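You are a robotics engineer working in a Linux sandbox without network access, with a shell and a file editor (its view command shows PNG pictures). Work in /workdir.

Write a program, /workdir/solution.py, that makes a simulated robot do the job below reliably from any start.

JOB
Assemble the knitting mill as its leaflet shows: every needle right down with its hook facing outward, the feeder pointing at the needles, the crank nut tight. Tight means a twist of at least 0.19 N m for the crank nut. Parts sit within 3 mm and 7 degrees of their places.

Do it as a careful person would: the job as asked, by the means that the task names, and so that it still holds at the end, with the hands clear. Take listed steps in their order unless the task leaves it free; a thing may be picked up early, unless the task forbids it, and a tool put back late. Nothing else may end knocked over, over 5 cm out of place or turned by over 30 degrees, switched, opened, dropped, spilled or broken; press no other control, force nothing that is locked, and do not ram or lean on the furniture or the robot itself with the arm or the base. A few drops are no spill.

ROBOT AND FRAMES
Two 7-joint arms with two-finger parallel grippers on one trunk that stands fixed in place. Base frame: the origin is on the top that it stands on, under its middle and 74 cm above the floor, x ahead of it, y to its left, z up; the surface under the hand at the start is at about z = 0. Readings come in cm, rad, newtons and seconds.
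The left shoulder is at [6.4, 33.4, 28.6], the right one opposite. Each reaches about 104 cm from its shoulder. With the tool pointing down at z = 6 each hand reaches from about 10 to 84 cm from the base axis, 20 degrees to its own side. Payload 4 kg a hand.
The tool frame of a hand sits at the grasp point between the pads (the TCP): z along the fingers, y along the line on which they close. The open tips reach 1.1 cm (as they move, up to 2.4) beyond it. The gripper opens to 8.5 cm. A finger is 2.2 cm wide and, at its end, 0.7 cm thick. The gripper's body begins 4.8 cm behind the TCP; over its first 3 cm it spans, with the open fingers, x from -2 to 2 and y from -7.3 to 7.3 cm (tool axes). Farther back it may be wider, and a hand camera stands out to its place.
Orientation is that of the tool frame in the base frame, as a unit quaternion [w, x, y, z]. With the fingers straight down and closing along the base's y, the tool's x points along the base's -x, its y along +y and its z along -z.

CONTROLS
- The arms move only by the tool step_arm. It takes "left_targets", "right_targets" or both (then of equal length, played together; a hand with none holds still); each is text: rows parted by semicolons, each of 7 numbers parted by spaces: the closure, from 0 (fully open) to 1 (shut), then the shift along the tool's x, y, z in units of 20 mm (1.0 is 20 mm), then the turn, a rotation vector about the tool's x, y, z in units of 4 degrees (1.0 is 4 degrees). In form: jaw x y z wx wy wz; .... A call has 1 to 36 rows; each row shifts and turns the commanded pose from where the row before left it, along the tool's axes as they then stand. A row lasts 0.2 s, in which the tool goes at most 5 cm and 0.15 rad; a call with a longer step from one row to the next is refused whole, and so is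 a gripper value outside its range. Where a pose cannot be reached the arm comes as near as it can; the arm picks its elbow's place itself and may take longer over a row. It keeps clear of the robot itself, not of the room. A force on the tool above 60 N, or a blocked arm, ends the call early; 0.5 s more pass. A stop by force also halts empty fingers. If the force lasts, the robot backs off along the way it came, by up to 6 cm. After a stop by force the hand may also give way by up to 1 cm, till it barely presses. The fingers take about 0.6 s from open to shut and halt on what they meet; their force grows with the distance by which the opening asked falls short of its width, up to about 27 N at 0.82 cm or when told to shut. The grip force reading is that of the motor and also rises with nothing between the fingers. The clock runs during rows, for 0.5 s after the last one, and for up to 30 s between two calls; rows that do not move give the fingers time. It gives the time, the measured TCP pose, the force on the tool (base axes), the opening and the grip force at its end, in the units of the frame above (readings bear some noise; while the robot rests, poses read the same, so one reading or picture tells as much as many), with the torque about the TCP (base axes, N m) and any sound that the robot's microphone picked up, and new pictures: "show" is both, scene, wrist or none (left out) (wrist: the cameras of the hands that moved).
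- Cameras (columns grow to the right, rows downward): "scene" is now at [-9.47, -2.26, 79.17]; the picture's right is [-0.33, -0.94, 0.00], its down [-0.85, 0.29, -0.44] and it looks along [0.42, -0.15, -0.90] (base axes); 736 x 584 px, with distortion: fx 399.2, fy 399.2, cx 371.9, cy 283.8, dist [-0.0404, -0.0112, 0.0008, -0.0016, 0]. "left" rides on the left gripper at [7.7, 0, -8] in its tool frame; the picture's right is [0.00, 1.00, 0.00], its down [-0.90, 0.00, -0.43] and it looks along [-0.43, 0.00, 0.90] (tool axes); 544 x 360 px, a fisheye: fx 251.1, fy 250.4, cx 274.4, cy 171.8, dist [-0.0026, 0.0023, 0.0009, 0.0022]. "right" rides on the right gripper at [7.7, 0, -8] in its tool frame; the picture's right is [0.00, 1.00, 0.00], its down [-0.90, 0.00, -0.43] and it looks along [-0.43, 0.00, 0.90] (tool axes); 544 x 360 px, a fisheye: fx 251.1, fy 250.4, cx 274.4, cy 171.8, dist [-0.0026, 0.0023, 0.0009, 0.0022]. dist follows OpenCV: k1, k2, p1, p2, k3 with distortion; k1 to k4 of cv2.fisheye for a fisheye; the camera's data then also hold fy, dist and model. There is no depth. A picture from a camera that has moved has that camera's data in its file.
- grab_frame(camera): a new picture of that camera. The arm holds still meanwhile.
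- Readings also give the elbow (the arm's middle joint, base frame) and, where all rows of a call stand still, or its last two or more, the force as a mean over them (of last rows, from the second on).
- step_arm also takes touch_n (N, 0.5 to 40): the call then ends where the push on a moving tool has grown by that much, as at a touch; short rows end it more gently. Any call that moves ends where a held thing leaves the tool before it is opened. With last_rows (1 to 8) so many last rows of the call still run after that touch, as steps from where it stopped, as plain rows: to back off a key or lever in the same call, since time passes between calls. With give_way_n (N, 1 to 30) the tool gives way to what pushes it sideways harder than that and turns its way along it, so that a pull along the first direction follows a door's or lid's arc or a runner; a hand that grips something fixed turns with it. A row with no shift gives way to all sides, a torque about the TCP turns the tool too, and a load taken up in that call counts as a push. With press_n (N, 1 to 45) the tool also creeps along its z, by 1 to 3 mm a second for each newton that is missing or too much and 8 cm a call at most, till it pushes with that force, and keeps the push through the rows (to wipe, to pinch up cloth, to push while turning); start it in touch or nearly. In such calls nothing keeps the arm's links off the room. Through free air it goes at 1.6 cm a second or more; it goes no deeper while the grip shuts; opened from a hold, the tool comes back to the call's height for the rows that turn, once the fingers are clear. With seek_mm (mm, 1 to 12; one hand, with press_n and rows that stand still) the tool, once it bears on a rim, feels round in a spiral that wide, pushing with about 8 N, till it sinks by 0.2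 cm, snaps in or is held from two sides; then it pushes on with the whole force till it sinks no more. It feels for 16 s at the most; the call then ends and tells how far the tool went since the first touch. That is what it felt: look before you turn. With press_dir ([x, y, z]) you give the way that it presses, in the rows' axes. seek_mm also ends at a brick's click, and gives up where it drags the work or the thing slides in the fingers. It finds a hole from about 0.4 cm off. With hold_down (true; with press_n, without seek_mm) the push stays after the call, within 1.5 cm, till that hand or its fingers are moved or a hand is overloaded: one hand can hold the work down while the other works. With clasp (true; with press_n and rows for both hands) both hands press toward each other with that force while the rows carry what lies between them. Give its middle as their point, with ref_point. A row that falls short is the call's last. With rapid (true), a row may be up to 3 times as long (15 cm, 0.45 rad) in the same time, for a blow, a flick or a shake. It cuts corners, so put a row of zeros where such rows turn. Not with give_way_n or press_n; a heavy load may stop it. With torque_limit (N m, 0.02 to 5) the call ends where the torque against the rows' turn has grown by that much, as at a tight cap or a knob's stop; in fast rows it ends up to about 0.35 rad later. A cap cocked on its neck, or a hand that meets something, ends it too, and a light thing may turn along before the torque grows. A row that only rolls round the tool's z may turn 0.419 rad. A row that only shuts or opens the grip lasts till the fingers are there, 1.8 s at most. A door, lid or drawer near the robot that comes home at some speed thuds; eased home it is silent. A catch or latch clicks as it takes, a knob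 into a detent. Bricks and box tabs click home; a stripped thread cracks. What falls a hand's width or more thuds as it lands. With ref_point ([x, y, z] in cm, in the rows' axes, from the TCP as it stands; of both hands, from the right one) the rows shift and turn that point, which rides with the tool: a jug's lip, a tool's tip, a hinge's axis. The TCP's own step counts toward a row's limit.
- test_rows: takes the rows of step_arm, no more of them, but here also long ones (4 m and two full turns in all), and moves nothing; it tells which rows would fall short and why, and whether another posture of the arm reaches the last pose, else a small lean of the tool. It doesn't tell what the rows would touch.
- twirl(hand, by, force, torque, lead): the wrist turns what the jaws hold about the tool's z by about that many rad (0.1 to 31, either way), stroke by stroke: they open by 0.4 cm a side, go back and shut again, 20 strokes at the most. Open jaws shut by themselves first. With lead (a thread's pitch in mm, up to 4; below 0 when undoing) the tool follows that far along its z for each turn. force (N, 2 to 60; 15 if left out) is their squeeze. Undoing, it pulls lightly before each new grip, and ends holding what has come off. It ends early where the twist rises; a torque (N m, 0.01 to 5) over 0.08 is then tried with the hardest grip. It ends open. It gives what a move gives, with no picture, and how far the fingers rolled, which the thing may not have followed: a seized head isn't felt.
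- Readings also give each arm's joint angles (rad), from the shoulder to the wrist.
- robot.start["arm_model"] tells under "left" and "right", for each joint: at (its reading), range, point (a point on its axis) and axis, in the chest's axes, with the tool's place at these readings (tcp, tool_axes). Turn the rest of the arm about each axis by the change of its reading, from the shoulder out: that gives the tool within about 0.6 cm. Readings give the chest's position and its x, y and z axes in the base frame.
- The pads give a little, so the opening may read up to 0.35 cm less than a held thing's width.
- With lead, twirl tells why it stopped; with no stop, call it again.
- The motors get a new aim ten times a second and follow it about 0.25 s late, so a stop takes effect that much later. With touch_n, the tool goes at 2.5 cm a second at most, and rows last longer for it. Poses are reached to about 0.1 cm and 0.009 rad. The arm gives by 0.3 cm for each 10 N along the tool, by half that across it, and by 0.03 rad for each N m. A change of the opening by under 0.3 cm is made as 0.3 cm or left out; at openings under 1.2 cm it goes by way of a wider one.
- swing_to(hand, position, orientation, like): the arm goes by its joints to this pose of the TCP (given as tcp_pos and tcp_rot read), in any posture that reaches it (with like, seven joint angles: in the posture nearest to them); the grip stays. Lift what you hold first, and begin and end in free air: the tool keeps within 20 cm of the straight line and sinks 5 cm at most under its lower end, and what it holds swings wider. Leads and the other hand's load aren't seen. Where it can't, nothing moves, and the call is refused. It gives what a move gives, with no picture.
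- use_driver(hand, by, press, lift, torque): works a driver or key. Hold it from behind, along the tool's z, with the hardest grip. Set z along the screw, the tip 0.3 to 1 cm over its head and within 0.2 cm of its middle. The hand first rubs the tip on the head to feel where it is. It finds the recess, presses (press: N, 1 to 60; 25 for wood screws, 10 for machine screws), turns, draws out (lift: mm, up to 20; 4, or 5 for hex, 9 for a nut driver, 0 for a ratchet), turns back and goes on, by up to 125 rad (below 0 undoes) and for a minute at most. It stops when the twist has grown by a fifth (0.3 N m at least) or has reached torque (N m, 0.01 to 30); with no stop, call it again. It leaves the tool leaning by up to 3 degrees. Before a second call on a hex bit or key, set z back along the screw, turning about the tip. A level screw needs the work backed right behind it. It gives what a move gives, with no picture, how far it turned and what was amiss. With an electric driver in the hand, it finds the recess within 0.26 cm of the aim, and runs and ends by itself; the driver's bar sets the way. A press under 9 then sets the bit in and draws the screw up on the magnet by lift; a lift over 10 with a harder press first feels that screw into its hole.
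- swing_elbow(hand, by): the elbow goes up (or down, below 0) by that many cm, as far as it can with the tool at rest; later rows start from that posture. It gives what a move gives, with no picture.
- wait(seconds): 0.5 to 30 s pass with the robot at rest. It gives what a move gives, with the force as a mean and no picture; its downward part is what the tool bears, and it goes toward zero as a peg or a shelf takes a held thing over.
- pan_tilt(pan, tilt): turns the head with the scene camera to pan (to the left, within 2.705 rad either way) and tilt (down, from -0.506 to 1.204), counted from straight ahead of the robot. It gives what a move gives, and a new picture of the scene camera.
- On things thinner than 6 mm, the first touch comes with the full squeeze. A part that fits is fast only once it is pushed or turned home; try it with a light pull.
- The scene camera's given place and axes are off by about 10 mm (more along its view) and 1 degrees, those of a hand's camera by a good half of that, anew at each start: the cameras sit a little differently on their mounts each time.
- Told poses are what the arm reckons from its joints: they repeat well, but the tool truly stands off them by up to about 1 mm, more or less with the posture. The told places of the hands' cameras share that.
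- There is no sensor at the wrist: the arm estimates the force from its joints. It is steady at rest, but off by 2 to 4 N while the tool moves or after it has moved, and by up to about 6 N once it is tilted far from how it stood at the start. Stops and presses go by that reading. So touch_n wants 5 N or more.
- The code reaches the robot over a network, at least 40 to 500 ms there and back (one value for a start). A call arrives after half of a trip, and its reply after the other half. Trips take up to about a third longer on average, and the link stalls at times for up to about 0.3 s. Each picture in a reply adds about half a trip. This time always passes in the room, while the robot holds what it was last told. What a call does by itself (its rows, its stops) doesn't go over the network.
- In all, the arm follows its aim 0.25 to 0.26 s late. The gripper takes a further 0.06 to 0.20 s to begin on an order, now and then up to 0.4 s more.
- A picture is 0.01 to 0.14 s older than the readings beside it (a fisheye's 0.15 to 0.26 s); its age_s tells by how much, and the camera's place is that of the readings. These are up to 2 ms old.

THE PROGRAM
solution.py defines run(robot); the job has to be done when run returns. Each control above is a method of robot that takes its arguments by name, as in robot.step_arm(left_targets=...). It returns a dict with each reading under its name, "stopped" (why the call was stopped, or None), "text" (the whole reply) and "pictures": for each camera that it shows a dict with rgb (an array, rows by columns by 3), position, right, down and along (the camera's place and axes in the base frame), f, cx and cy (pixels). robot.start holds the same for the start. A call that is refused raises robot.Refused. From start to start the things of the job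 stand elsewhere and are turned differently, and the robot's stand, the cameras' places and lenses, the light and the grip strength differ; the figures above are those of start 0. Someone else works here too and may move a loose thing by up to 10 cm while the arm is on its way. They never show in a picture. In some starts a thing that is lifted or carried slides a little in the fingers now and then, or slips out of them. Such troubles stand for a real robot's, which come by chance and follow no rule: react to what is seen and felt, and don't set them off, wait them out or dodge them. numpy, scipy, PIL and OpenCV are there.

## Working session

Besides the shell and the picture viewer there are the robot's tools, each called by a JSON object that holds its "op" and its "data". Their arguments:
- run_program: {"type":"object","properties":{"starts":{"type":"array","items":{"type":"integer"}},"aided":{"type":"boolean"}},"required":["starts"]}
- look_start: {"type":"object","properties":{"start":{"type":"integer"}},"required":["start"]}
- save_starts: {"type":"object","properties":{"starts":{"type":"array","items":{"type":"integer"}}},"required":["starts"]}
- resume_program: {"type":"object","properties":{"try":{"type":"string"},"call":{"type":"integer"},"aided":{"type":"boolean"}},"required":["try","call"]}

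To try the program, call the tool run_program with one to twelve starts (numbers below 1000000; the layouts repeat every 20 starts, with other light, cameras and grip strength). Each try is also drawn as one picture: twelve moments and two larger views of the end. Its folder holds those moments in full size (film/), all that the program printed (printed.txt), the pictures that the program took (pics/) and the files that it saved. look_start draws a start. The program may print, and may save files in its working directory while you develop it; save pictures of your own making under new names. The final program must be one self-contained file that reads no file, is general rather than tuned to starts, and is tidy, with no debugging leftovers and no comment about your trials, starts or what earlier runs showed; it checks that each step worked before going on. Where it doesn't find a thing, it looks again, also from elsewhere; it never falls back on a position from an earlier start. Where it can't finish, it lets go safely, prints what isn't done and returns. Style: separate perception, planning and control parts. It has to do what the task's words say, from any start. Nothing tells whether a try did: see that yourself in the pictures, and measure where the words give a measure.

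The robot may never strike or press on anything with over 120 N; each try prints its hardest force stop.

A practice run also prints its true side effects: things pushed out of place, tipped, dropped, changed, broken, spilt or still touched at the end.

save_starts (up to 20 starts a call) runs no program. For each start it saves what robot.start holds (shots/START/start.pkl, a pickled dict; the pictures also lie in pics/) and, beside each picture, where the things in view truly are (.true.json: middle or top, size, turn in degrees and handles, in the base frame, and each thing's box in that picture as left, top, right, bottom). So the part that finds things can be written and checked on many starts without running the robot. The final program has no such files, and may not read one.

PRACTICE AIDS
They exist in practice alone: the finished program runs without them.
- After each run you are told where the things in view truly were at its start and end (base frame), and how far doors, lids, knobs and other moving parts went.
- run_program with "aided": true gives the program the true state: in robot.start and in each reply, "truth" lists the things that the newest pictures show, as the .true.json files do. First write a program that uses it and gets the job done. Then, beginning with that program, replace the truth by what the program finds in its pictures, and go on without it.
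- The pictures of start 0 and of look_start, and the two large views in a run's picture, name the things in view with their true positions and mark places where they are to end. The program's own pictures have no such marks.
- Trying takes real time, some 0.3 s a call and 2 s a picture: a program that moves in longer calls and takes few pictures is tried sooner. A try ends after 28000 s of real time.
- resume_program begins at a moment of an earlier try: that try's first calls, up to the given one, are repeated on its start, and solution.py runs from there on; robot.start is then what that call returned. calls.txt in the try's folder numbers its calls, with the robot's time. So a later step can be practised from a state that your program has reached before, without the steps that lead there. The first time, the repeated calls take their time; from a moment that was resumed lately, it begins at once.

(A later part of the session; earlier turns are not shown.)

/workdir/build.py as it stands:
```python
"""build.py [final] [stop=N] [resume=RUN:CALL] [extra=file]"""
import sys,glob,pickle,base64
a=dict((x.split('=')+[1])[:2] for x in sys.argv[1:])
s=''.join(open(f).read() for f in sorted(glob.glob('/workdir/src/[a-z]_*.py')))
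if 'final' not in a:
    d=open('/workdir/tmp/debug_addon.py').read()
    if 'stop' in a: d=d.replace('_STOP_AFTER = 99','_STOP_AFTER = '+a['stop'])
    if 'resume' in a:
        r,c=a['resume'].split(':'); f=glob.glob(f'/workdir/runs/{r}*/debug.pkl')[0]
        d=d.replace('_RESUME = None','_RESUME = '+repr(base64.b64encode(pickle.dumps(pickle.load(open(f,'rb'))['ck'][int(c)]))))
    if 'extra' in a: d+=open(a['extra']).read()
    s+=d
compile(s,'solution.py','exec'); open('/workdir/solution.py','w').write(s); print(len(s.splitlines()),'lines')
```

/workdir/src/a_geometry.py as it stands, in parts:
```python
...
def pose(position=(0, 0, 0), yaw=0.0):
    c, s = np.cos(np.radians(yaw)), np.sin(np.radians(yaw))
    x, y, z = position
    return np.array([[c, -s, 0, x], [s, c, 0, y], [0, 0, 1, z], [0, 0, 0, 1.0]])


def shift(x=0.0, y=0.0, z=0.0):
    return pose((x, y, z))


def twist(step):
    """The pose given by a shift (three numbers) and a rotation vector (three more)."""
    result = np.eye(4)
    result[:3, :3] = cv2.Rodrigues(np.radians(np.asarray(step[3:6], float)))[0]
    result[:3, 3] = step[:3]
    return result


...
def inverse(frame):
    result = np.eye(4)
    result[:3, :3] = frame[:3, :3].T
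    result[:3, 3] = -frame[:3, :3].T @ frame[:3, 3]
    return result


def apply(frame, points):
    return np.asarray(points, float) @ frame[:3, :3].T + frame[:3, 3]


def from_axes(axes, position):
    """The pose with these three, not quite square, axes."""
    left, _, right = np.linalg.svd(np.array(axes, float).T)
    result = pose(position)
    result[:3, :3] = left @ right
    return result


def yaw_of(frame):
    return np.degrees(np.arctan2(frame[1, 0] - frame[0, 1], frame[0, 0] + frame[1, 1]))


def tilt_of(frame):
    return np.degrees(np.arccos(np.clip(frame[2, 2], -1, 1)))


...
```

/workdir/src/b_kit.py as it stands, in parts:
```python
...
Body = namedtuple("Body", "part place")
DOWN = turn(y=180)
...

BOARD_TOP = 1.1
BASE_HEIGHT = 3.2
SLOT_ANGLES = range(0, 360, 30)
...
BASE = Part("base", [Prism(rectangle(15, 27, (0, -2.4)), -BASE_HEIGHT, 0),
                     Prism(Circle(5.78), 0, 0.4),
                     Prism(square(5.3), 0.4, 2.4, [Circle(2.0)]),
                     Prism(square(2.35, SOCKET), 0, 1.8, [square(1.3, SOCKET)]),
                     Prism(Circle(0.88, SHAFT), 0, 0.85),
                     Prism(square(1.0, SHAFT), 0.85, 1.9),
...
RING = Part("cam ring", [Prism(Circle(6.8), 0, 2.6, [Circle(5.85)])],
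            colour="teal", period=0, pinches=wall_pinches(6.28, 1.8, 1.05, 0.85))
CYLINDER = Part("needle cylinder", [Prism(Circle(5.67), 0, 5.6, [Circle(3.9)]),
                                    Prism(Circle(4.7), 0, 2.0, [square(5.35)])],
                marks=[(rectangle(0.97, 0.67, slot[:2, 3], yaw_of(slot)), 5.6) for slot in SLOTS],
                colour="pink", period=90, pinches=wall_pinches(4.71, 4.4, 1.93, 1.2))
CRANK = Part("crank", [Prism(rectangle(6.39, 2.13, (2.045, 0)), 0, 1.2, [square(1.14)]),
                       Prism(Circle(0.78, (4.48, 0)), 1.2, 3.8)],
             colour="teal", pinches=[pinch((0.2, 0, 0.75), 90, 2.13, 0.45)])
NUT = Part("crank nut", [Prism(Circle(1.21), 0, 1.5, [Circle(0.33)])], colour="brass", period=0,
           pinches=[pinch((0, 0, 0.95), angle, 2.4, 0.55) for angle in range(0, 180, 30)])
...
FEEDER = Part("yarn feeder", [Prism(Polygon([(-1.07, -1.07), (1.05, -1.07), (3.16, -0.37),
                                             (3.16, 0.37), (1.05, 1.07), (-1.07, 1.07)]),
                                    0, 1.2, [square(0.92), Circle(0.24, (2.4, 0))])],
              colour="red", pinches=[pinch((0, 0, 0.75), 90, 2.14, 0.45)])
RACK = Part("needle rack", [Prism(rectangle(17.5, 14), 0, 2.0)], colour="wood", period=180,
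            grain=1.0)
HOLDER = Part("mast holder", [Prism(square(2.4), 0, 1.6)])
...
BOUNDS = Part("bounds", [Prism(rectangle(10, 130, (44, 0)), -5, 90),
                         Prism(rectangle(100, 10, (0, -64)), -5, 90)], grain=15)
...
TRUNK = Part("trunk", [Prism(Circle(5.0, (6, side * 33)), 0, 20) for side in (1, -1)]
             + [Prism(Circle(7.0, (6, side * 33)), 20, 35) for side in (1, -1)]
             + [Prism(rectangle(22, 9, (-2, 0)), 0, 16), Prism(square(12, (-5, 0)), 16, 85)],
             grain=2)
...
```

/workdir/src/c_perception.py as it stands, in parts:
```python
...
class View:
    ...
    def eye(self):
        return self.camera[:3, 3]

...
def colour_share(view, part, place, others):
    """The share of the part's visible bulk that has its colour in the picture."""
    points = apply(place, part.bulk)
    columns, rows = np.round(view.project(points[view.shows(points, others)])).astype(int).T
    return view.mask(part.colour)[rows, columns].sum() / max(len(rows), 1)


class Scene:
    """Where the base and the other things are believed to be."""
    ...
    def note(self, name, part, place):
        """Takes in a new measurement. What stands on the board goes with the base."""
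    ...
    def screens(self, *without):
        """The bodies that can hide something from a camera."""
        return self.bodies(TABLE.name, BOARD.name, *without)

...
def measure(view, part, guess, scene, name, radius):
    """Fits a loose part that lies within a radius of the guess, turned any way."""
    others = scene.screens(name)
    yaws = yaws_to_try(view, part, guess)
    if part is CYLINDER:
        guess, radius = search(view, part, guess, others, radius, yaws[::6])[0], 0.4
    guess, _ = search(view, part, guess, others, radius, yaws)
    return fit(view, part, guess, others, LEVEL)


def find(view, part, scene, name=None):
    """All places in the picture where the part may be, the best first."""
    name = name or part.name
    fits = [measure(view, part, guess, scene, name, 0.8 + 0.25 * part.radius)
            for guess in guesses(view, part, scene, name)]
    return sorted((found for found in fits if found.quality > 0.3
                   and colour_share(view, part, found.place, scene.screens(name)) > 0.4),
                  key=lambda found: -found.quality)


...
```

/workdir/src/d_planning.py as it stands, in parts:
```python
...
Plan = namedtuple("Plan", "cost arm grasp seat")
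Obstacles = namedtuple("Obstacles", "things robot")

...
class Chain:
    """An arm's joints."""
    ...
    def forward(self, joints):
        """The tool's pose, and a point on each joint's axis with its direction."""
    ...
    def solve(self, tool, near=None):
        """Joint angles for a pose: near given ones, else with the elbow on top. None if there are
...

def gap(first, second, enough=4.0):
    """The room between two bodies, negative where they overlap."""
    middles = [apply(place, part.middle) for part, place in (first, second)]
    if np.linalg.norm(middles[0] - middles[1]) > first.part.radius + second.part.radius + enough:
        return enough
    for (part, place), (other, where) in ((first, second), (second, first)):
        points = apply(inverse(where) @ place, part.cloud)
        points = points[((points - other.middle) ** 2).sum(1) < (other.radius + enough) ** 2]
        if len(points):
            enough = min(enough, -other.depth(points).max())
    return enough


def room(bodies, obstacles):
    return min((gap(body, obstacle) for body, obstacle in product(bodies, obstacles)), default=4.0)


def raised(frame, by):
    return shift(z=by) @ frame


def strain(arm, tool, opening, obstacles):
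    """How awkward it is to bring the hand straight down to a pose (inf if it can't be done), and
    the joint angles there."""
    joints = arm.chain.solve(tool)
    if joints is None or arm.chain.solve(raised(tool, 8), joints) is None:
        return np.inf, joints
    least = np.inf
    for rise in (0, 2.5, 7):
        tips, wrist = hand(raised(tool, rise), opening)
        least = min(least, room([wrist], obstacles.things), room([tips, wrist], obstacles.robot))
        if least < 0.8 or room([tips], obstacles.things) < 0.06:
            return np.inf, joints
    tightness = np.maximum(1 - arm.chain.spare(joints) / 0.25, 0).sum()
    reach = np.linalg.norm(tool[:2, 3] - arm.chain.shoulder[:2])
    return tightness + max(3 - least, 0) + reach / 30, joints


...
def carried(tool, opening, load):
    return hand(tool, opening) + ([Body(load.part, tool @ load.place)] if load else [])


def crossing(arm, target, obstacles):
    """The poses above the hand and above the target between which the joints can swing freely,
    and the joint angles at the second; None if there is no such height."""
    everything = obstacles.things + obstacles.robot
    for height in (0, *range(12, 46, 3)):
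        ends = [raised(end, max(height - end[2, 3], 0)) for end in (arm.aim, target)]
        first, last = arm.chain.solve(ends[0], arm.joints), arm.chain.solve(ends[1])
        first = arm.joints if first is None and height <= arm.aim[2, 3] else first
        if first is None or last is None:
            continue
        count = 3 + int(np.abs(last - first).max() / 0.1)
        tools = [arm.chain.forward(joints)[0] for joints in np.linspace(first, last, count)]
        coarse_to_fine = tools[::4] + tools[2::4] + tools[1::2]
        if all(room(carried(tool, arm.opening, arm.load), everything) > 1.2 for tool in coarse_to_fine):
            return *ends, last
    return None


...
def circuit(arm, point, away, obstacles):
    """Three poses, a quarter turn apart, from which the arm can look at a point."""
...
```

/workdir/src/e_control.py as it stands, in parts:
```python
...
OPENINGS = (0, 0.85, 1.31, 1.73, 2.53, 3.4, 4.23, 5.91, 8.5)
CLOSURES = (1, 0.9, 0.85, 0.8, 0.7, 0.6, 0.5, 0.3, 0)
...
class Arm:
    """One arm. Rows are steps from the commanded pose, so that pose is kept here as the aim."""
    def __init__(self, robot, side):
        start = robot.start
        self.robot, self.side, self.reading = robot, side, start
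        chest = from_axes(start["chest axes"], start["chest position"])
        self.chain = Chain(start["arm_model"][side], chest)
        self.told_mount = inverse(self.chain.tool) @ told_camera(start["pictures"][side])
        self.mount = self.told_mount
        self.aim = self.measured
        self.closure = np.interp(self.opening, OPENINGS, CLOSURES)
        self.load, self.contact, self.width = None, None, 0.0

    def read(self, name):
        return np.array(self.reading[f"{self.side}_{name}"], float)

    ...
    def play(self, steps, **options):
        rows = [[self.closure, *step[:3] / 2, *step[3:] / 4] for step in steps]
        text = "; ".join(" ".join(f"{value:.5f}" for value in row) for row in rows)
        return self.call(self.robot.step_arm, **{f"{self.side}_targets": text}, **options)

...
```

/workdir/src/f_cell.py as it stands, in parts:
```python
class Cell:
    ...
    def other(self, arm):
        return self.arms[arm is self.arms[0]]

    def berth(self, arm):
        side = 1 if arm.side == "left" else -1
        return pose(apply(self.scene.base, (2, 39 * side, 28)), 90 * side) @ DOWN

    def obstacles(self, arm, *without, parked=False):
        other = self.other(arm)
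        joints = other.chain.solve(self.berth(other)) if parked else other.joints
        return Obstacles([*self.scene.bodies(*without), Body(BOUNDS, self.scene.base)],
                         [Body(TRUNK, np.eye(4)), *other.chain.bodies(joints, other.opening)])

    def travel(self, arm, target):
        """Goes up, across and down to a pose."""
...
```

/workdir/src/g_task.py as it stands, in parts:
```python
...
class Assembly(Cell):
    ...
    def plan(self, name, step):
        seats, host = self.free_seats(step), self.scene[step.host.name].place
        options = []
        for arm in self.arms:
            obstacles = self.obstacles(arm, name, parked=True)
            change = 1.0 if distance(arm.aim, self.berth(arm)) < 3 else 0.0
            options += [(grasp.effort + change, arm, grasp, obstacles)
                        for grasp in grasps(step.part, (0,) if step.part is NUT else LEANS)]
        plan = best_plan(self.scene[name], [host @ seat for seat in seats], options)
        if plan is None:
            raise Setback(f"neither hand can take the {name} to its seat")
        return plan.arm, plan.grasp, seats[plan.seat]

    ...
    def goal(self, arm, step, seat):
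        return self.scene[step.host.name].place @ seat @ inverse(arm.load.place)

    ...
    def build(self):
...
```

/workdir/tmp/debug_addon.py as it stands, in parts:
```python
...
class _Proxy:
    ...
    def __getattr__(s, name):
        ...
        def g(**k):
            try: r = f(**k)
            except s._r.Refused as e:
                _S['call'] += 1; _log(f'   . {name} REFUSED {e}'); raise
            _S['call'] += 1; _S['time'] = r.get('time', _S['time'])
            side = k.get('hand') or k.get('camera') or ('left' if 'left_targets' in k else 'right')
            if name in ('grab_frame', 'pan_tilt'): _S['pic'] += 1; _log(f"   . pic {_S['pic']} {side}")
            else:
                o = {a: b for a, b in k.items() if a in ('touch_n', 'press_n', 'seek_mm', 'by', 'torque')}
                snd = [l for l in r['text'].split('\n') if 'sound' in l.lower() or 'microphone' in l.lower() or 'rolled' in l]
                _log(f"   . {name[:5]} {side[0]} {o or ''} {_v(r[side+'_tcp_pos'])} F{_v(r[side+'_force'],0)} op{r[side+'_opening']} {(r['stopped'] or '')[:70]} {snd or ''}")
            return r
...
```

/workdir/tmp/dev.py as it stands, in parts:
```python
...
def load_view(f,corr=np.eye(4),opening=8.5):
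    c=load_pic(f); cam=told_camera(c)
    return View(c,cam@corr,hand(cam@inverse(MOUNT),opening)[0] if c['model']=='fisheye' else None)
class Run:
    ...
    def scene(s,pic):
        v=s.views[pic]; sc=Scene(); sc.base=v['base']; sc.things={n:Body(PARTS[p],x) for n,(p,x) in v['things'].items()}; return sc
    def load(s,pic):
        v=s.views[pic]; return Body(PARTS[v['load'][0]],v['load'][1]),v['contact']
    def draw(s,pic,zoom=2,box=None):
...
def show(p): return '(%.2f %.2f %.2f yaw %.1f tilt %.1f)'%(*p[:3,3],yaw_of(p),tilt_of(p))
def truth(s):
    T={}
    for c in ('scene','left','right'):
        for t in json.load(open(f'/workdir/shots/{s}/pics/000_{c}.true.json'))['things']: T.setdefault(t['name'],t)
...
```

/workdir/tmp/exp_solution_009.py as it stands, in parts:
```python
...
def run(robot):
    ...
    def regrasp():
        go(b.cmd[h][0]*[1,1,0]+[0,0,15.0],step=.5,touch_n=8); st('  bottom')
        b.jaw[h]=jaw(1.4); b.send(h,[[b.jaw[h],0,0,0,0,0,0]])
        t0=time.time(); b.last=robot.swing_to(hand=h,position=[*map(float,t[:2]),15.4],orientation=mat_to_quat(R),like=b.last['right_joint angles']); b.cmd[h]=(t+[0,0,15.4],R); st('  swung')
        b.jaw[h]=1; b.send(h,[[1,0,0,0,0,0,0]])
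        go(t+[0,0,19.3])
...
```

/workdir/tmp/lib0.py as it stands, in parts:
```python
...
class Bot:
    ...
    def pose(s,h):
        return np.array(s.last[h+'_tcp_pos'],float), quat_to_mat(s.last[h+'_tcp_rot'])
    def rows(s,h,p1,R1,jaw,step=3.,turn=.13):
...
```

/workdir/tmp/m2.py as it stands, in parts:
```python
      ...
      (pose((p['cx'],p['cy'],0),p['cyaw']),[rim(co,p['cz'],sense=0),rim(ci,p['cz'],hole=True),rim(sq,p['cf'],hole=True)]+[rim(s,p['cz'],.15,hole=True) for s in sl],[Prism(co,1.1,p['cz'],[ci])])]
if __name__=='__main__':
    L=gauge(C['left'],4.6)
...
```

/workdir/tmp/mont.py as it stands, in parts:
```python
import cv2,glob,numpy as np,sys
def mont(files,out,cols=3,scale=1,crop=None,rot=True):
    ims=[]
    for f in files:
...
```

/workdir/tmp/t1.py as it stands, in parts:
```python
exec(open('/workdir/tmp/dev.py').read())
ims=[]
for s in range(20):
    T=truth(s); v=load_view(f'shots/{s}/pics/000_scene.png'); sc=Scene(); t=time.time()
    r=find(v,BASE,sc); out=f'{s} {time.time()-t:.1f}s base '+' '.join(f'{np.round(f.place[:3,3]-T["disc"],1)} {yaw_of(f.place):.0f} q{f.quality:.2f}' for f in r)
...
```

```bash
cd /workdir && python - <<'E'
p='src/d_planning.py'; s=open(p).read()
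a=s.index('def gap('); b=s.index('def raised(')
block=s[a:b]; s=s[:a]+s[b:]; open(p,'w').write(s)
p='src/b_kit.py'; s=open(p).read()
s=s.replace('BOARD_TOP = 1.1\n',block+'BOARD_TOP = 1.1\n'); open(p,'w').write(s)
p='src/c_perception.py'; s=open(p).read()
s=s.replace('''    return sorted((found for found in fits if found.quality > 0.3
                   and colour_share(view, part, found.place, scene.screens(name)) > 0.4),
''','''    others = scene.screens(name)
    return sorted((found for found in fits if found.quality > 0.3
                   and colour_share(view, part, found.place, others) > 0.4
                   and room([Body(part, found.place)], others) > -0.45),
''')
open(p,'w').write(s)
E
cat > tmp/fake.py <<'E'
exec(open('/workdir/tmp/dev.py').read())
import os
def layout(s):
    f=f'/workdir/tmp/layout{s}.pkl'
    if os.path.exists(f): return pickle.load(open(f,'rb'))
    T=truth(s); v=load_view(f'shots/{s}/pics/000_scene.png'); sc=Scene(); sc.base=find(v,BASE,sc)[0].place
    base=pose(T['disc']); fix=base@inverse(sc.base); L={'base':base}
    for p in (RING,CYLINDER,CRANK,NUT,FEEDER):
        r=find(v,p,sc)
        if p.name in T: c=T[p.name]['centre']; yaw=yaw_of(r[0].place) if r else 0; x=pose(c[:2]+[1.1],yaw)@shift(*(-p.middle*[1,1,0]))
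        else: x=fix@r[0].place; x=pose([*x[:2,3],1.1],yaw_of(x))
        L[p.name]=x
    L[RACK.name]=base@shift(-3.8,-28.5,-3.2); L[HOLDER.name]=base@shift(13.9,3,-3.2)
    pickle.dump(L,open(f,'wb')); return L
class Fake:
    class Refused(Exception): pass
    def __init__(s,n):
        s.start=pickle.load(open(f'/workdir/shots/{n}/start.pkl','rb')); s.r=dict(s.start); s.t=0; s.notes=[]
        ch=from_axes(s.start['chest axes'],s.start['chest position']); s.ch={h:Chain(s.start['arm_model'][h],ch) for h in ('left','right')}
        s.q={h:np.array(s.start[h+'_joint angles']) for h in s.ch}; s.cmd={h:s.ch[h].forward(s.q[h])[0] for h in s.ch}
    def reply(s,h):
        s.r=dict(s.r); s.r[h+'_tcp_pos']=s.cmd[h][:3,3]; s.r[h+'_tcp_rot']=np.roll(Rotation.from_matrix(s.cmd[h][:3,:3]).as_quat(),1); s.r[h+'_joint angles']=s.q[h]; s.r['stopped']=None; s.t+=.8; return s.r
    def step_arm(s,**k):
        h='left' if 'left_targets' in k else 'right'
        for row in k[h+'_targets'].split(';'):
            v=np.array(row.split(),float); s.cmd[h]=s.cmd[h]@twist(np.r_[v[1:4]*2,v[4:]*4]); s.t+=max(.2,np.linalg.norm(v[1:4])*2/2.5 if 'touch_n' in k else 0)
            q=s.ch[h].solve(s.cmd[h],s.q[h])
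            if q is None: s.notes.append(f'rows at limit {h} {show(s.cmd[h])} {s.q[h]}')
            else: s.q[h]=q
        s.r[h+'_opening']=float(np.interp(v[0],CLOSURES[::-1],OPENINGS[::-1])) if v[0]<1 else s.width
        return s.reply(h)
    def swing_to(s,hand,position,orientation,like):
        s.t+=max(2,np.abs(np.array(like)-s.q[hand]).max()/.3); s.q[hand]=np.array(like); s.cmd[hand]=pose(position); s.cmd[hand][:3,:3]=Rotation.from_quat(np.roll(orientation,-1)).as_matrix(); return s.reply(hand)
class Dry(Assembly):
    def find_base(s): s.scene.base=s.L['base']
    def calibrate(s,arm):
        c=circuit(arm,apply(s.scene.base,BASE.middle),24,s.obstacles(arm)); assert len(c)==3
        for t in c: s.travel(arm,t)
    def spot(s,view,parts):
        for p in parts: s.scene.note(p.name,p,s.L[p.name])
    def measure_source(s,v,n): return 0
    def sight(s,arm,step,seat): return s.goal(arm,step,seat)
    def tighten(s,arm): s.robot.t+=150
    def inspect(s,*a): pass
    def plan(s,name,step):
        r=super().plan(name,step); s.robot.width=r[1].width
        s.out.append(f'{r[0].side[0]}{180-tilt_of(s.scene[name].place@r[1].tool):.0f}'+('e' if r[1].width==.9 else '')); return r
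Arm.look=lambda s: None
if __name__=='__main__':
  for n in map(int,sys.argv[1:]):
    f=Fake(n); j=Dry(f); j.L=layout(n); j.out=[]; t=time.time()
    try: j.build(); res='ok'
    except Setback as e: res='FAIL '+str(e)
    print(n,res,' '.join(j.out),f'sim {f.t:.0f}s cpu {time.time()-t:.0f}s',len(f.notes),f.notes[:1],flush=True)
E
(python tmp/fake.py 0 1 2 3 4 5 6 7 8 9 > tmp/o1.txt 2>&1 &  python tmp/fake.py 10 11 12 13 14 15 16 17 18 19 > tmp/o2.txt 2>&1; wait); cat tmp/o1.txt tmp/o2.txt | cut -c1-260
```

```text
0 ok l0 l0 r0 r0 l0 l10 r20 r10e r20 r10 r0 r0 r0 r0 r0 r0 r0 r0 sim 799s cpu 15s 0 []
1 ok l0 l20 l0 r0 r30e r30 r20e l0 l10 l0 r10e r10 r10 r0 r0 r0 r0 r0 sim 825s cpu 16s 0 []
2 FAIL the left arm has no free way l0 r0 r0 r0 l0 sim 340s cpu 5s 0 []
3 FAIL the left arm has no free way l0 l0 l0 r0 l0 sim 349s cpu 7s 0 []
4 FAIL the left arm has no free way l0 r0 r0 r0 r30e r30 r20e l0 l0 sim 441s cpu 8s 0 []
5 FAIL the left arm has no free way l0 l10 l0 l0 l10 sim 336s cpu 7s 0 []
6 FAIL the left arm has no free way l0 r0 r0 r0 r20 l0 sim 360s cpu 7s 0 []
7 FAIL the right arm has no free way  sim 4s cpu 0s 0 []
8 FAIL the left arm has no free way l0 l10 l0 r0 r20 l0 sim 350s cpu 8s 0 []
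9 ok l0 l0 r0 r0 l0 l10 r20 r10e r20 r10 r0 r0 r0 r0 r0 r0 r0 r0 sim 795s cpu 15s 0 []
10 FAIL the left arm has no free way l0 l20 l0 r0 r20 l0 sim 355s cpu 7s 0 []
11 ok l0 l0 r0 r0 l0 l10 r20 r10e r20 r10 r0 r0 r0 r0 r0 r0 r0 r0 sim 781s cpu 15s 0 []
12 FAIL the left arm has no free way l0 r0 r0 r0 l0 sim 323s cpu 6s 0 []
13 FAIL the left arm has no free way l0 r0 r0 r0 r30e r30 r20e l0 l0 sim 442s cpu 8s 0 []
14 FAIL the left arm has no free way l0 r0 r0 r0 l0 sim 331s cpu 6s 0 []
15 FAIL the left arm has no free way l0 r0 r0 r0 l0 sim 351s cpu 6s 0 []
16 FAIL the left arm has no free way l0 l0 r0 r0 l0 sim 321s cpu 6s 0 []
17 FAIL the left arm has no free way l0 l10 l0 r0 l0 sim 321s cpu 7s 0 []
18 FAIL the left arm has no free way l0 r0 r0 r0 r30e r30 r20e l0 l0 sim 454s cpu 8s 0 []
19 FAIL the left arm has no free way l0 r0 r0 r0 l0 sim 338s cpu 6s 0 []
```

```bash
cd /workdir && cat > tmp/t5.py <<'E'
__name__='x'; exec(open('/workdir/tmp/fake.py').read())
_c=crossing
def crossing(arm,target,obs):
    r=_c(arm,target,obs)
    if r is None:
        print(arm.side,show(arm.aim),show(target),arm.joints,arm.load and arm.load.part.name)
        for height in (0,15,21,27,36):
            ends=[raised(e,max(height-e[2,3],0)) for e in (arm.aim,target)]
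            a,b=arm.chain.solve(ends[0],arm.joints),arm.chain.solve(ends[1])
            if a is None or b is None: print(height,a,b); continue
            w=min((gap(x,o),i,x.part.name,o.part.name) for i,q in enumerate(np.linspace(a,b,15)) for x in carried(arm.chain.forward(q)[0],arm.opening,arm.load) for o in obs.things+obs.robot)
            print(height,b,w)
    return r
for n in map(int,sys.argv[1:]):
    f=Fake(n); j=Dry(f); j.L=layout(n); j.out=[]
    try: j.build()
    except Setback as e: print(n,e)
E
python tmp/t5.py 2 7 5
```

```text
left (34.10 42.60 32.30 yaw 0.0 tilt 180.0) (21.55 -29.90 14.44 yaw 0.0 tilt 180.0) [-0.33 -0.02  0.    1.83 -0.    1.33  1.9 ] None
0 [ 1.33  0.95  0.    0.86 -0.    1.33  0.24] (np.float64(-1.3416381453427753), 13, 'wrist', 'wrist')
15 [ 1.33  0.95  0.    0.85 -0.    1.34  0.24] (np.float64(-1.3382248631813347), 13, 'wrist', 'wrist')
21 [ 1.33  0.92  0.    0.72 -0.    1.5   0.24] (np.float64(-1.3223777794786642), 13, 'wrist', 'wrist')
27 [ 1.33  0.93  0.    0.51 -0.    1.7   0.24] (np.float64(-3.241428384763985), 14, 'wrist', 'link')
36 [-0.33 -0.04  0.    1.72 -0.    1.45  1.9 ] None
2 the left arm has no free way
right (48.78 -57.36 26.43 yaw 0.0 tilt 179.9) (32.83 -7.54 19.68 yaw 0.0 tilt 180.0) [-0.18  0.5   0.55  1.4  -0.26  1.32 -2.4 ] None
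0 [ 0.76  0.28  0.    1.92 -0.    0.94 -2.85] (np.float64(0.7212998589963533), 0, 'fingers', 'bounds')
15 [ 0.76  0.28  0.    1.92 -0.    0.94 -2.85] (np.float64(0.7212998589963533), 0, 'fingers', 'bounds')
21 [ 0.76  0.26  0.    1.9  -0.    0.99 -2.85] (np.float64(0.7212998589963533), 0, 'fingers', 'bounds')
27 [ 0.76  0.19  0.    1.77 -0.    1.18 -2.85] (np.float64(0.688821017047907), 0, 'fingers', 'bounds')
36 [ 0.76  0.14  0.    1.54 -0.    1.46 -2.85] (np.float64(0.689507532183967), 0, 'fingers', 'bounds')
7 the right arm has no free way
left (21.55 -14.69 12.60 yaw 90.0 tilt 170.0) (34.39 14.63 19.30 yaw 120.0 tilt 170.0) [ 1.21  0.55 -0.    1.77 -0.1   0.66  0.43] needle
0 [ 0.49  0.13  0.    2.16 -0.14  0.71  0.66] (np.float64(0.020522015947185557), 5, 'needle', 'needle')
15 [ 0.49  0.13  0.    2.16 -0.14  0.71  0.66] (np.float64(0.2698832104336714), 2, 'needle', 'needle')
21 [ 0.49  0.1   0.    2.12 -0.13  0.78  0.65] (np.float64(-0.014833605764803082), 2, 'wrist', 'fingers')
27 [ 0.49  0.01  0.    1.99 -0.11  0.99  0.61] (np.float64(-2.1188737899293466), 5, 'wrist', 'wrist')
36 [ 0.49 -0.05  0.    1.75 -0.1   1.29  0.58] (np.float64(-0.06716912566191979), 3, 'wrist', 'wrist')
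5 the left arm has no free way
```

```bash
cd /workdir && python - <<'E'
p='src/d_planning.py'; s=open(p).read()
s=s.replace('Obstacles = namedtuple("Obstacles", "things robot")','# Zones are the robot\'s own body and the bounds of the room, both drawn generously.\nObstacles = namedtuple("Obstacles", "things zones")')
s=s.replace('obstacles.robot','obstacles.zones')
a=s.index('    everything = obstacles.things'); b=s.index('    for height in (0, *range')
s=s[:a]+'''    now = carried(arm.aim, arm.opening, arm.load)
    margins = [1.2] * len(obstacles.things) + [min(1.2, room(now, [zone]) - 0.5)
                                               for zone in obstacles.zones]

    def free(tool):
        bodies = carried(tool, arm.opening, arm.load)
        return all(room(bodies, [obstacle]) > margin
                   for obstacle, margin in zip(obstacles.things + obstacles.zones, margins))

'''+s[b:]
s=s.replace('''        coarse_to_fine = tools[::4] + tools[2::4] + tools[1::2]
        if all(room(carried(tool, arm.opening, arm.load), everything) > 1.2 for tool in coarse_to_fine):
''','''        if all(map(free, tools[::4] + tools[2::4] + tools[1::2])):
''')
open(p,'w').write(s)
p='src/f_cell.py'; s=open(p).read()
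s=s.replace('pose(apply(self.scene.base, (2, 39 * side, 28)), 90 * side) @ DOWN','pose(apply(self.scene.base, (6, 49 * side, 24)), 180) @ DOWN')
s=s.replace('''        return Obstacles([*self.scene.bodies(*without), Body(BOUNDS, self.scene.base)],
                         [Body(TRUNK, np.eye(4)), *other.chain.bodies(joints, other.opening)])''','''        zones = [Body(BOUNDS, self.scene.base), Body(TRUNK, np.eye(4))]
        return Obstacles(self.scene.bodies(*without), zones + other.chain.bodies(joints, other.opening))''')
open(p,'w').write(s)
p='src/g_task.py'; s=open(p).read()
s=s.replace('change = 1.0 if','change = 2.0 if')
open(p,'w').write(s)
E
sed -i 's/obs.robot/obs.zones/' tmp/t5.py
(python tmp/fake.py 0 1 2 3 4 5 6 7 8 9 > tmp/o1.txt 2>&1 &  python tmp/fake.py 10 11 12 13 14 15 16 17 18 19 > tmp/o2.txt 2>&1; wait); cat tmp/o1.txt tmp/o2.txt | cut -c1-260
```

```text
0 ok l0 l0 r0 r0 r20e r30 r20 r10e r20 r10 r0 r0 r0 r0 r0 r0 r0 r0 sim 780s cpu 14s 0 []
1 FAIL the left arm has no free way l0 l20 l0 l0 l30e l10 l0 sim 406s cpu 8s 0 []
2 FAIL the left arm has no free way l0 l20 l0 l0 l0 l0 l0 l0 l0 l0 l0 l0 l0 l0 sim 616s cpu 12s 0 []
3 FAIL the left arm has no free way l0 l0 l0 l0 l0 l0 l0 l0 l0 l0 l0 l0 l0 l0 sim 624s cpu 12s 0 []
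4 FAIL the left arm has no free way l0 l20 l0 l0 l30e l10 l0 sim 383s cpu 7s 0 []
5 ok l0 l10 l0 l0 l0 l0 l0 l0 l0 l0 l0 l0 l0 l0 l0 l0 l0 l0 sim 772s cpu 11s 0 []
6 ok l0 l20 l0 l0 l0 l0 l0 l0 l0 l0 l0 l0 l0 l0 l0 l0 l0 l0 sim 776s cpu 13s 0 []
7 ok l0 l0 l0 r0 r20e r20e r30 r10e r20 r20 r0 r0 r0 r0 r0 r0 r0 r0 sim 810s cpu 15s 0 []
8 ok l0 l10 l0 l0 l0 l0 l0 l0 l0 l0 l0 l0 l0 l0 l0 l0 l0 l0 sim 773s cpu 13s 0 []
9 ok l0 l0 l0 r0 r20e r30 r20 r10e r20 r10 r0 r0 r0 r0 r0 r0 r0 r0 sim 773s cpu 14s 0 []
10 ok l0 l20 l0 l0 l0 l0 l0 l0 l0 l0 l0 l0 l0 l0 l0 l0 l0 l0 sim 764s cpu 14s 0 []
11 ok l0 l0 l0 r0 r20e r30 r20 r10e r20 r10 r0 r0 r0 r0 r0 r0 r0 r0 sim 777s cpu 14s 0 []
12 FAIL the left arm has no free way l0 r0 r0 r0 r20e l0 l0 l0 sim 416s cpu 9s 0 []
13 FAIL the left arm has no free way l0 l20 l0 l0 l30e l10 l0 sim 397s cpu 9s 0 []
14 FAIL the left arm has no free way l0 l20 l0 r0 r20e l0 l0 l0 sim 417s cpu 10s 0 []
15 FAIL the left arm has no free way l0 r0 r0 r0 r20e l0 l0 l0 sim 436s cpu 8s 0 []
16 ok l0 l0 l0 r0 r20e r20e r30 r10e r20 r20 r0 r0 r0 r0 r0 r0 r0 r0 sim 751s cpu 14s 0 []
17 FAIL the left arm has no free way l0 l10 l0 l0 l0 l0 l0 l0 l0 l0 l0 l0 l0 l0 sim 611s cpu 12s 0 []
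18 FAIL the left arm has no free way l0 l20 l0 l0 l30e l10 l0 sim 394s cpu 8s 0 []
19 FAIL the left arm has no free way l0 l20 l0 r0 r20e l0 l0 l0 sim 411s cpu 8s 0 []
```

```bash
cd /workdir && sed -i 's/change = 2.0 if/change = 0.7 if/' src/g_task.py && sed -i 's|+ reach / 30, joints|+ reach / 30 + max(reach - 55, 0) / 3, joints|' src/d_planning.py && (python tmp/fake.py 0 1 2 3 4 5 6 7 8 9 > tmp/o1.txt 2>&1 &  python tmp/fake.py 10 11 12 13 14 15 16 17 18 19 > tmp/o2.txt 2>&1; wait); cat tmp/o1.txt tmp/o2.txt | cut -c1-260; python build.py stop=6
```

```text
0 ok l0 l0 r0 r0 r20e r30 r20 r10e r20 r10 r0 r0 r0 r0 r0 r0 r0 r0 sim 780s cpu 16s 0 []
1 ok l0 l20 r0 r0 r30e r30 r20e l0 l0 l0 r10e r10 r10 r0 r0 r0 l0 l0 sim 796s cpu 15s 0 []
2 ok l0 l20 r0 r0 r20e r20 r20 r10 r10 r0 r0 r0 r0 r0 r0 r0 l0 l0 sim 767s cpu 18s 0 []
3 FAIL neither hand can take the yarn feeder to its seat l0 l0 r0 r0 r20e r20 r20 r10 r10 r0 r0 r0 r0 r0 r0 r0 l0 sim 729s cpu 16s 0 []
4 ok l0 l20 r0 r0 r30e r30 r20e l0 l0 r10e l0 r10 r10 r0 r0 r0 l0 l0 sim 812s cpu 17s 0 []
5 ok l0 l10 l0 l0 l0 l0 l0 l0 l0 l0 l0 l0 l0 l0 l0 l0 l0 l0 sim 772s cpu 14s 0 []
6 ok l0 l20 r0 r0 r20 l0 r10 r0 r0 r0 r0 r0 r0 r0 r0 r0 l0 l0 sim 805s cpu 18s 0 []
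7 ok l0 l0 r0 r0 r20e r20e r30 r10e r20 r20 r0 r0 r0 r0 r0 r0 r0 r0 sim 803s cpu 18s 0 []
8 ok l0 l10 l0 r0 r20 l0 r10 r0 r0 r0 r0 r0 r0 r0 r0 r0 l0 l0 sim 804s cpu 18s 0 []
9 ok l0 r0 r0 r0 r20e r30 r20 r10e r20 r10 r0 r0 r0 r0 r0 r0 r0 r0 sim 792s cpu 16s 0 []
10 ok l0 l20 r0 r0 r20 l0 r10 r0 r0 r0 r0 r0 r0 r0 r0 r0 l0 l0 sim 808s cpu 16s 0 []
11 ok l0 l0 r0 r0 r20e r30 r20 r10e r20 r10 r0 r0 r0 r0 r0 r0 r0 r0 sim 774s cpu 15s 0 []
12 ok l0 r0 r0 r0 r20e r20e r20 r10e r20 r10 r0 r0 r0 r0 r0 r0 r0 r0 sim 777s cpu 17s 0 []
13 ok l0 l20 r0 r0 r30e r30 r20e l0 l0 r10e l0 r10 r10 r0 r0 r0 l0 l0 sim 821s cpu 17s 0 []
14 ok l0 l20 r0 r0 r20e r20e r20 r10e r20 r10 r0 r0 r0 r0 r0 r0 r0 r0 sim 773s cpu 19s 0 []
15 ok l0 r0 r0 r0 r20e r20e r20 r10e r20 r10 r0 r0 r0 r0 r0 r0 r0 r0 sim 795s cpu 17s 0 []
16 ok l0 l0 r0 r0 r20e r20e r30 r10e r20 r20 r0 r0 r0 r0 r0 r0 r0 r0 sim 743s cpu 17s 0 []
17 ok l0 l10 r0 r0 r20e r20 r20 l0 r10 r0 r0 r0 r0 r0 r0 r0 l0 l0 sim 814s cpu 17s 0 []
18 ok l0 l20 r0 r0 r30e r30 r20e l0 l0 r10e l0 r10 r10 r0 r0 r0 l0 l0 sim 805s cpu 16s 0 []
19 ok l0 l20 r0 r0 r20e r20e r20 r10e r20 r10 r0 r0 r0 r0 r0 r0 r0 r0 sim 764s cpu 17s 0 []
1450 lines
```

{"op": "run_program", "data": {"starts": [2]}}

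```text
start 2: the program ran to its end; ended at 24 s after 7 calls; force stops 0; side effects: none; picture: runs/010_start2/film.png
truly, at the start (base frame, cm): cam ring middle [41.5, 25.1, 2.4], turned -90.0 degrees; needle cylinder middle [21.1, 29.2, 3.9], turned 61.0 degrees; mill needle middle [21.5, -19.9, 5.0], turned -90.0 degrees; mill needle middle [21.5, -24.9, 5.0], turned -90.0 degrees; mill needle middle [21.5, -29.9, 5.0], turned -90.0 degrees; mill needle middle [26.0, -19.9, 5.0], turned -90.0 degrees; mill needle middle [26.0, -24.9, 5.0], turned -90.0 degrees; mill needle middle [26.0, -29.9, 5.0], turned -90.0 degrees; mill needle middle [30.5, -19.9, 5.0], turned -90.0 degrees; mill needle middle [30.5, -24.9, 5.0], turned -90.0 degrees; mill needle middle [30.5, -29.9, 5.0], turned -90.0 degrees; mill needle middle [35.0, -19.9, 5.0], turned -90.0 degrees; mill needle middle [35.0, -24.9, 5.0], turned -90.0 degrees; mill needle middle [35.0, -29.9, 5.0], turned -90.0 degrees; feeder mast middle [46.0, 6.6, 6.0], turned -90.0 degrees; yarn feeder middle [46.0, -1.4, 1.7], turned -90.0 degrees
truly, at the end (base frame, cm): cam ring middle [41.5, 25.1, 2.4], turned -90.0 degrees; needle cylinder middle [21.1, 29.2, 3.9], turned 61.0 degrees; mill needle middle [21.5, -19.9, 5.0], turned -90.0 degrees; mill needle middle [21.5, -24.9, 5.0], turned -90.0 degrees; mill needle middle [21.5, -29.9, 5.0], turned -90.0 degrees; mill needle middle [26.0, -19.9, 5.0], turned -90.0 degrees; mill needle middle [26.0, -24.9, 5.0], turned -90.0 degrees; mill needle middle [26.0, -29.9, 5.0], turned -90.0 degrees; mill needle middle [30.5, -19.9, 5.0], turned -90.0 degrees; mill needle middle [30.5, -24.9, 5.0], turned -90.0 degrees; mill needle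 middle [30.5, -29.9, 5.0], turned -90.0 degrees; mill needle middle [35.0, -19.9, 5.0], turned -90.0 degrees; mill needle middle [35.0, -24.9, 5.0], turned -90.0 degrees; mill needle middle [35.0, -29.9, 5.0], turned -90.0 degrees; feeder mast middle [46.0, 6.6, 6.0], turned -90.0 degrees; yarn feeder middle [46.0, -1.4, 1.7], turned -90.0 degrees
 in run
    try: _run(_Proxy(robot))
         ~~~~^^^^^^^^^^^^^^^
  File "solution.py", line 1338, in run
    Assembly(robot).build()
    ~~~~~~~~~~~~~~~~~~~~~^^
  File "solution.py", line 1330, in build
    self.survey()
    ~~~~~~~~~~~^^
  File "solution.py", line 1192, in survey
    self.calibrate(arm)
    ~~~~~~~~~~~~~~^^^^^
  File "solution.py", line 1178, in calibrate
    raise Setback(f"the {arm.side} camera's views do not agree")
<run_path>.Setback: the right camera's views do not agree

   7   23.2 END wall 17s cpu 3s fitted 0 setbacks 1
```

```bash
cd /workdir && grep -v '^ *File\|^    ' runs/010*/log.txt | head -30 | cut -c1-200; ls runs/010*/pics; python - <<'E'
exec(open('tmp/dev.py').read())
r=Run('010'); mont([r.draw(p,2,(100,20,450,340)) for p in (1,2,3)],'tmp/v011.png',3,1,rot=False)
E
```

```text
   0    0.0  find p0 base q0.78 n243 (34.26 4.87 4.10 y-0.4 t0.0)  1.7s
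   0    0.0  find p0 base q0.40 n228 (34.10 -23.84 4.41 y-90.1 t0.0)  1.7s
   1    8.1    . swing l  [40.55 53.87 28.11] F[0 -0 1] op8.51  
   2   11.7    . swing r  [34.94 3.73 19.45] F[0 -1 0] op8.51  
   3   11.7    . pic 1 right
   3   11.7  fit p1 base q0.63 n497 (31.84 4.11 3.20 y-0.2 t0.4) d[0.25 0.42 -0.91 0.42 0.02 0.26] 0.0s
   3   11.7  fit p1 base q0.63 n496 (31.84 4.12 3.19 y-0.2 t0.4) d[-0.00 0.00 -0.00 0.01 -0.01 -0.00] 0.0s
   4   17.4    . swing r  [33.03 3.22 19.46] F[-0 -1 0] op8.51  
   5   17.4    . pic 2 right
   5   17.4  fit p2 base q0.67 n462 (31.74 3.45 3.64 y-0.3 t1.9) d[0.21 -0.05 0.44 0.27 -1.92 -0.14] 0.0s
   5   17.4  fit p2 base q0.68 n462 (31.74 3.45 3.64 y-0.3 t1.9) d[-0.00 -0.00 0.00 -0.00 -0.00 0.00] 0.0s
   6   23.2    . swing r  [33.53 1.21 19.55] F[-0 0 -0] op8.51  
   7   23.2    . pic 3 right
   7   23.2  fit p3 base q0.74 n535 (32.13 3.38 3.40 y-0.1 t1.1) d[-0.08 0.08 -0.24 -0.13 -1.07 0.16] 0.0s
   7   23.2  fit p3 base q0.74 n535 (32.13 3.38 3.40 y-0.1 t1.1) d[-0.00 -0.00 0.00 0.00 -0.00 -0.00] 0.0s
   7   23.2  mount d[-0.29 0.25 -0.88 0.10 -0.08 0.02] base (32.01 3.71 4.30 y-0.3 t0.0) misfit 13.6
   7   23.2 SETBACK the right camera's views do not agree
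   7   23.2 Traceback (most recent call last):
<run_path>.Setback: the right camera's views do not agree

   7   23.2 END wall 17s cpu 3s
000_left.json
000_left.png
000_right.json
000_right.png
000_scene.json
000_scene.png
004_right.json
004_right.png
007_right.json
007_right.png
010_right.json
010_right.png
```

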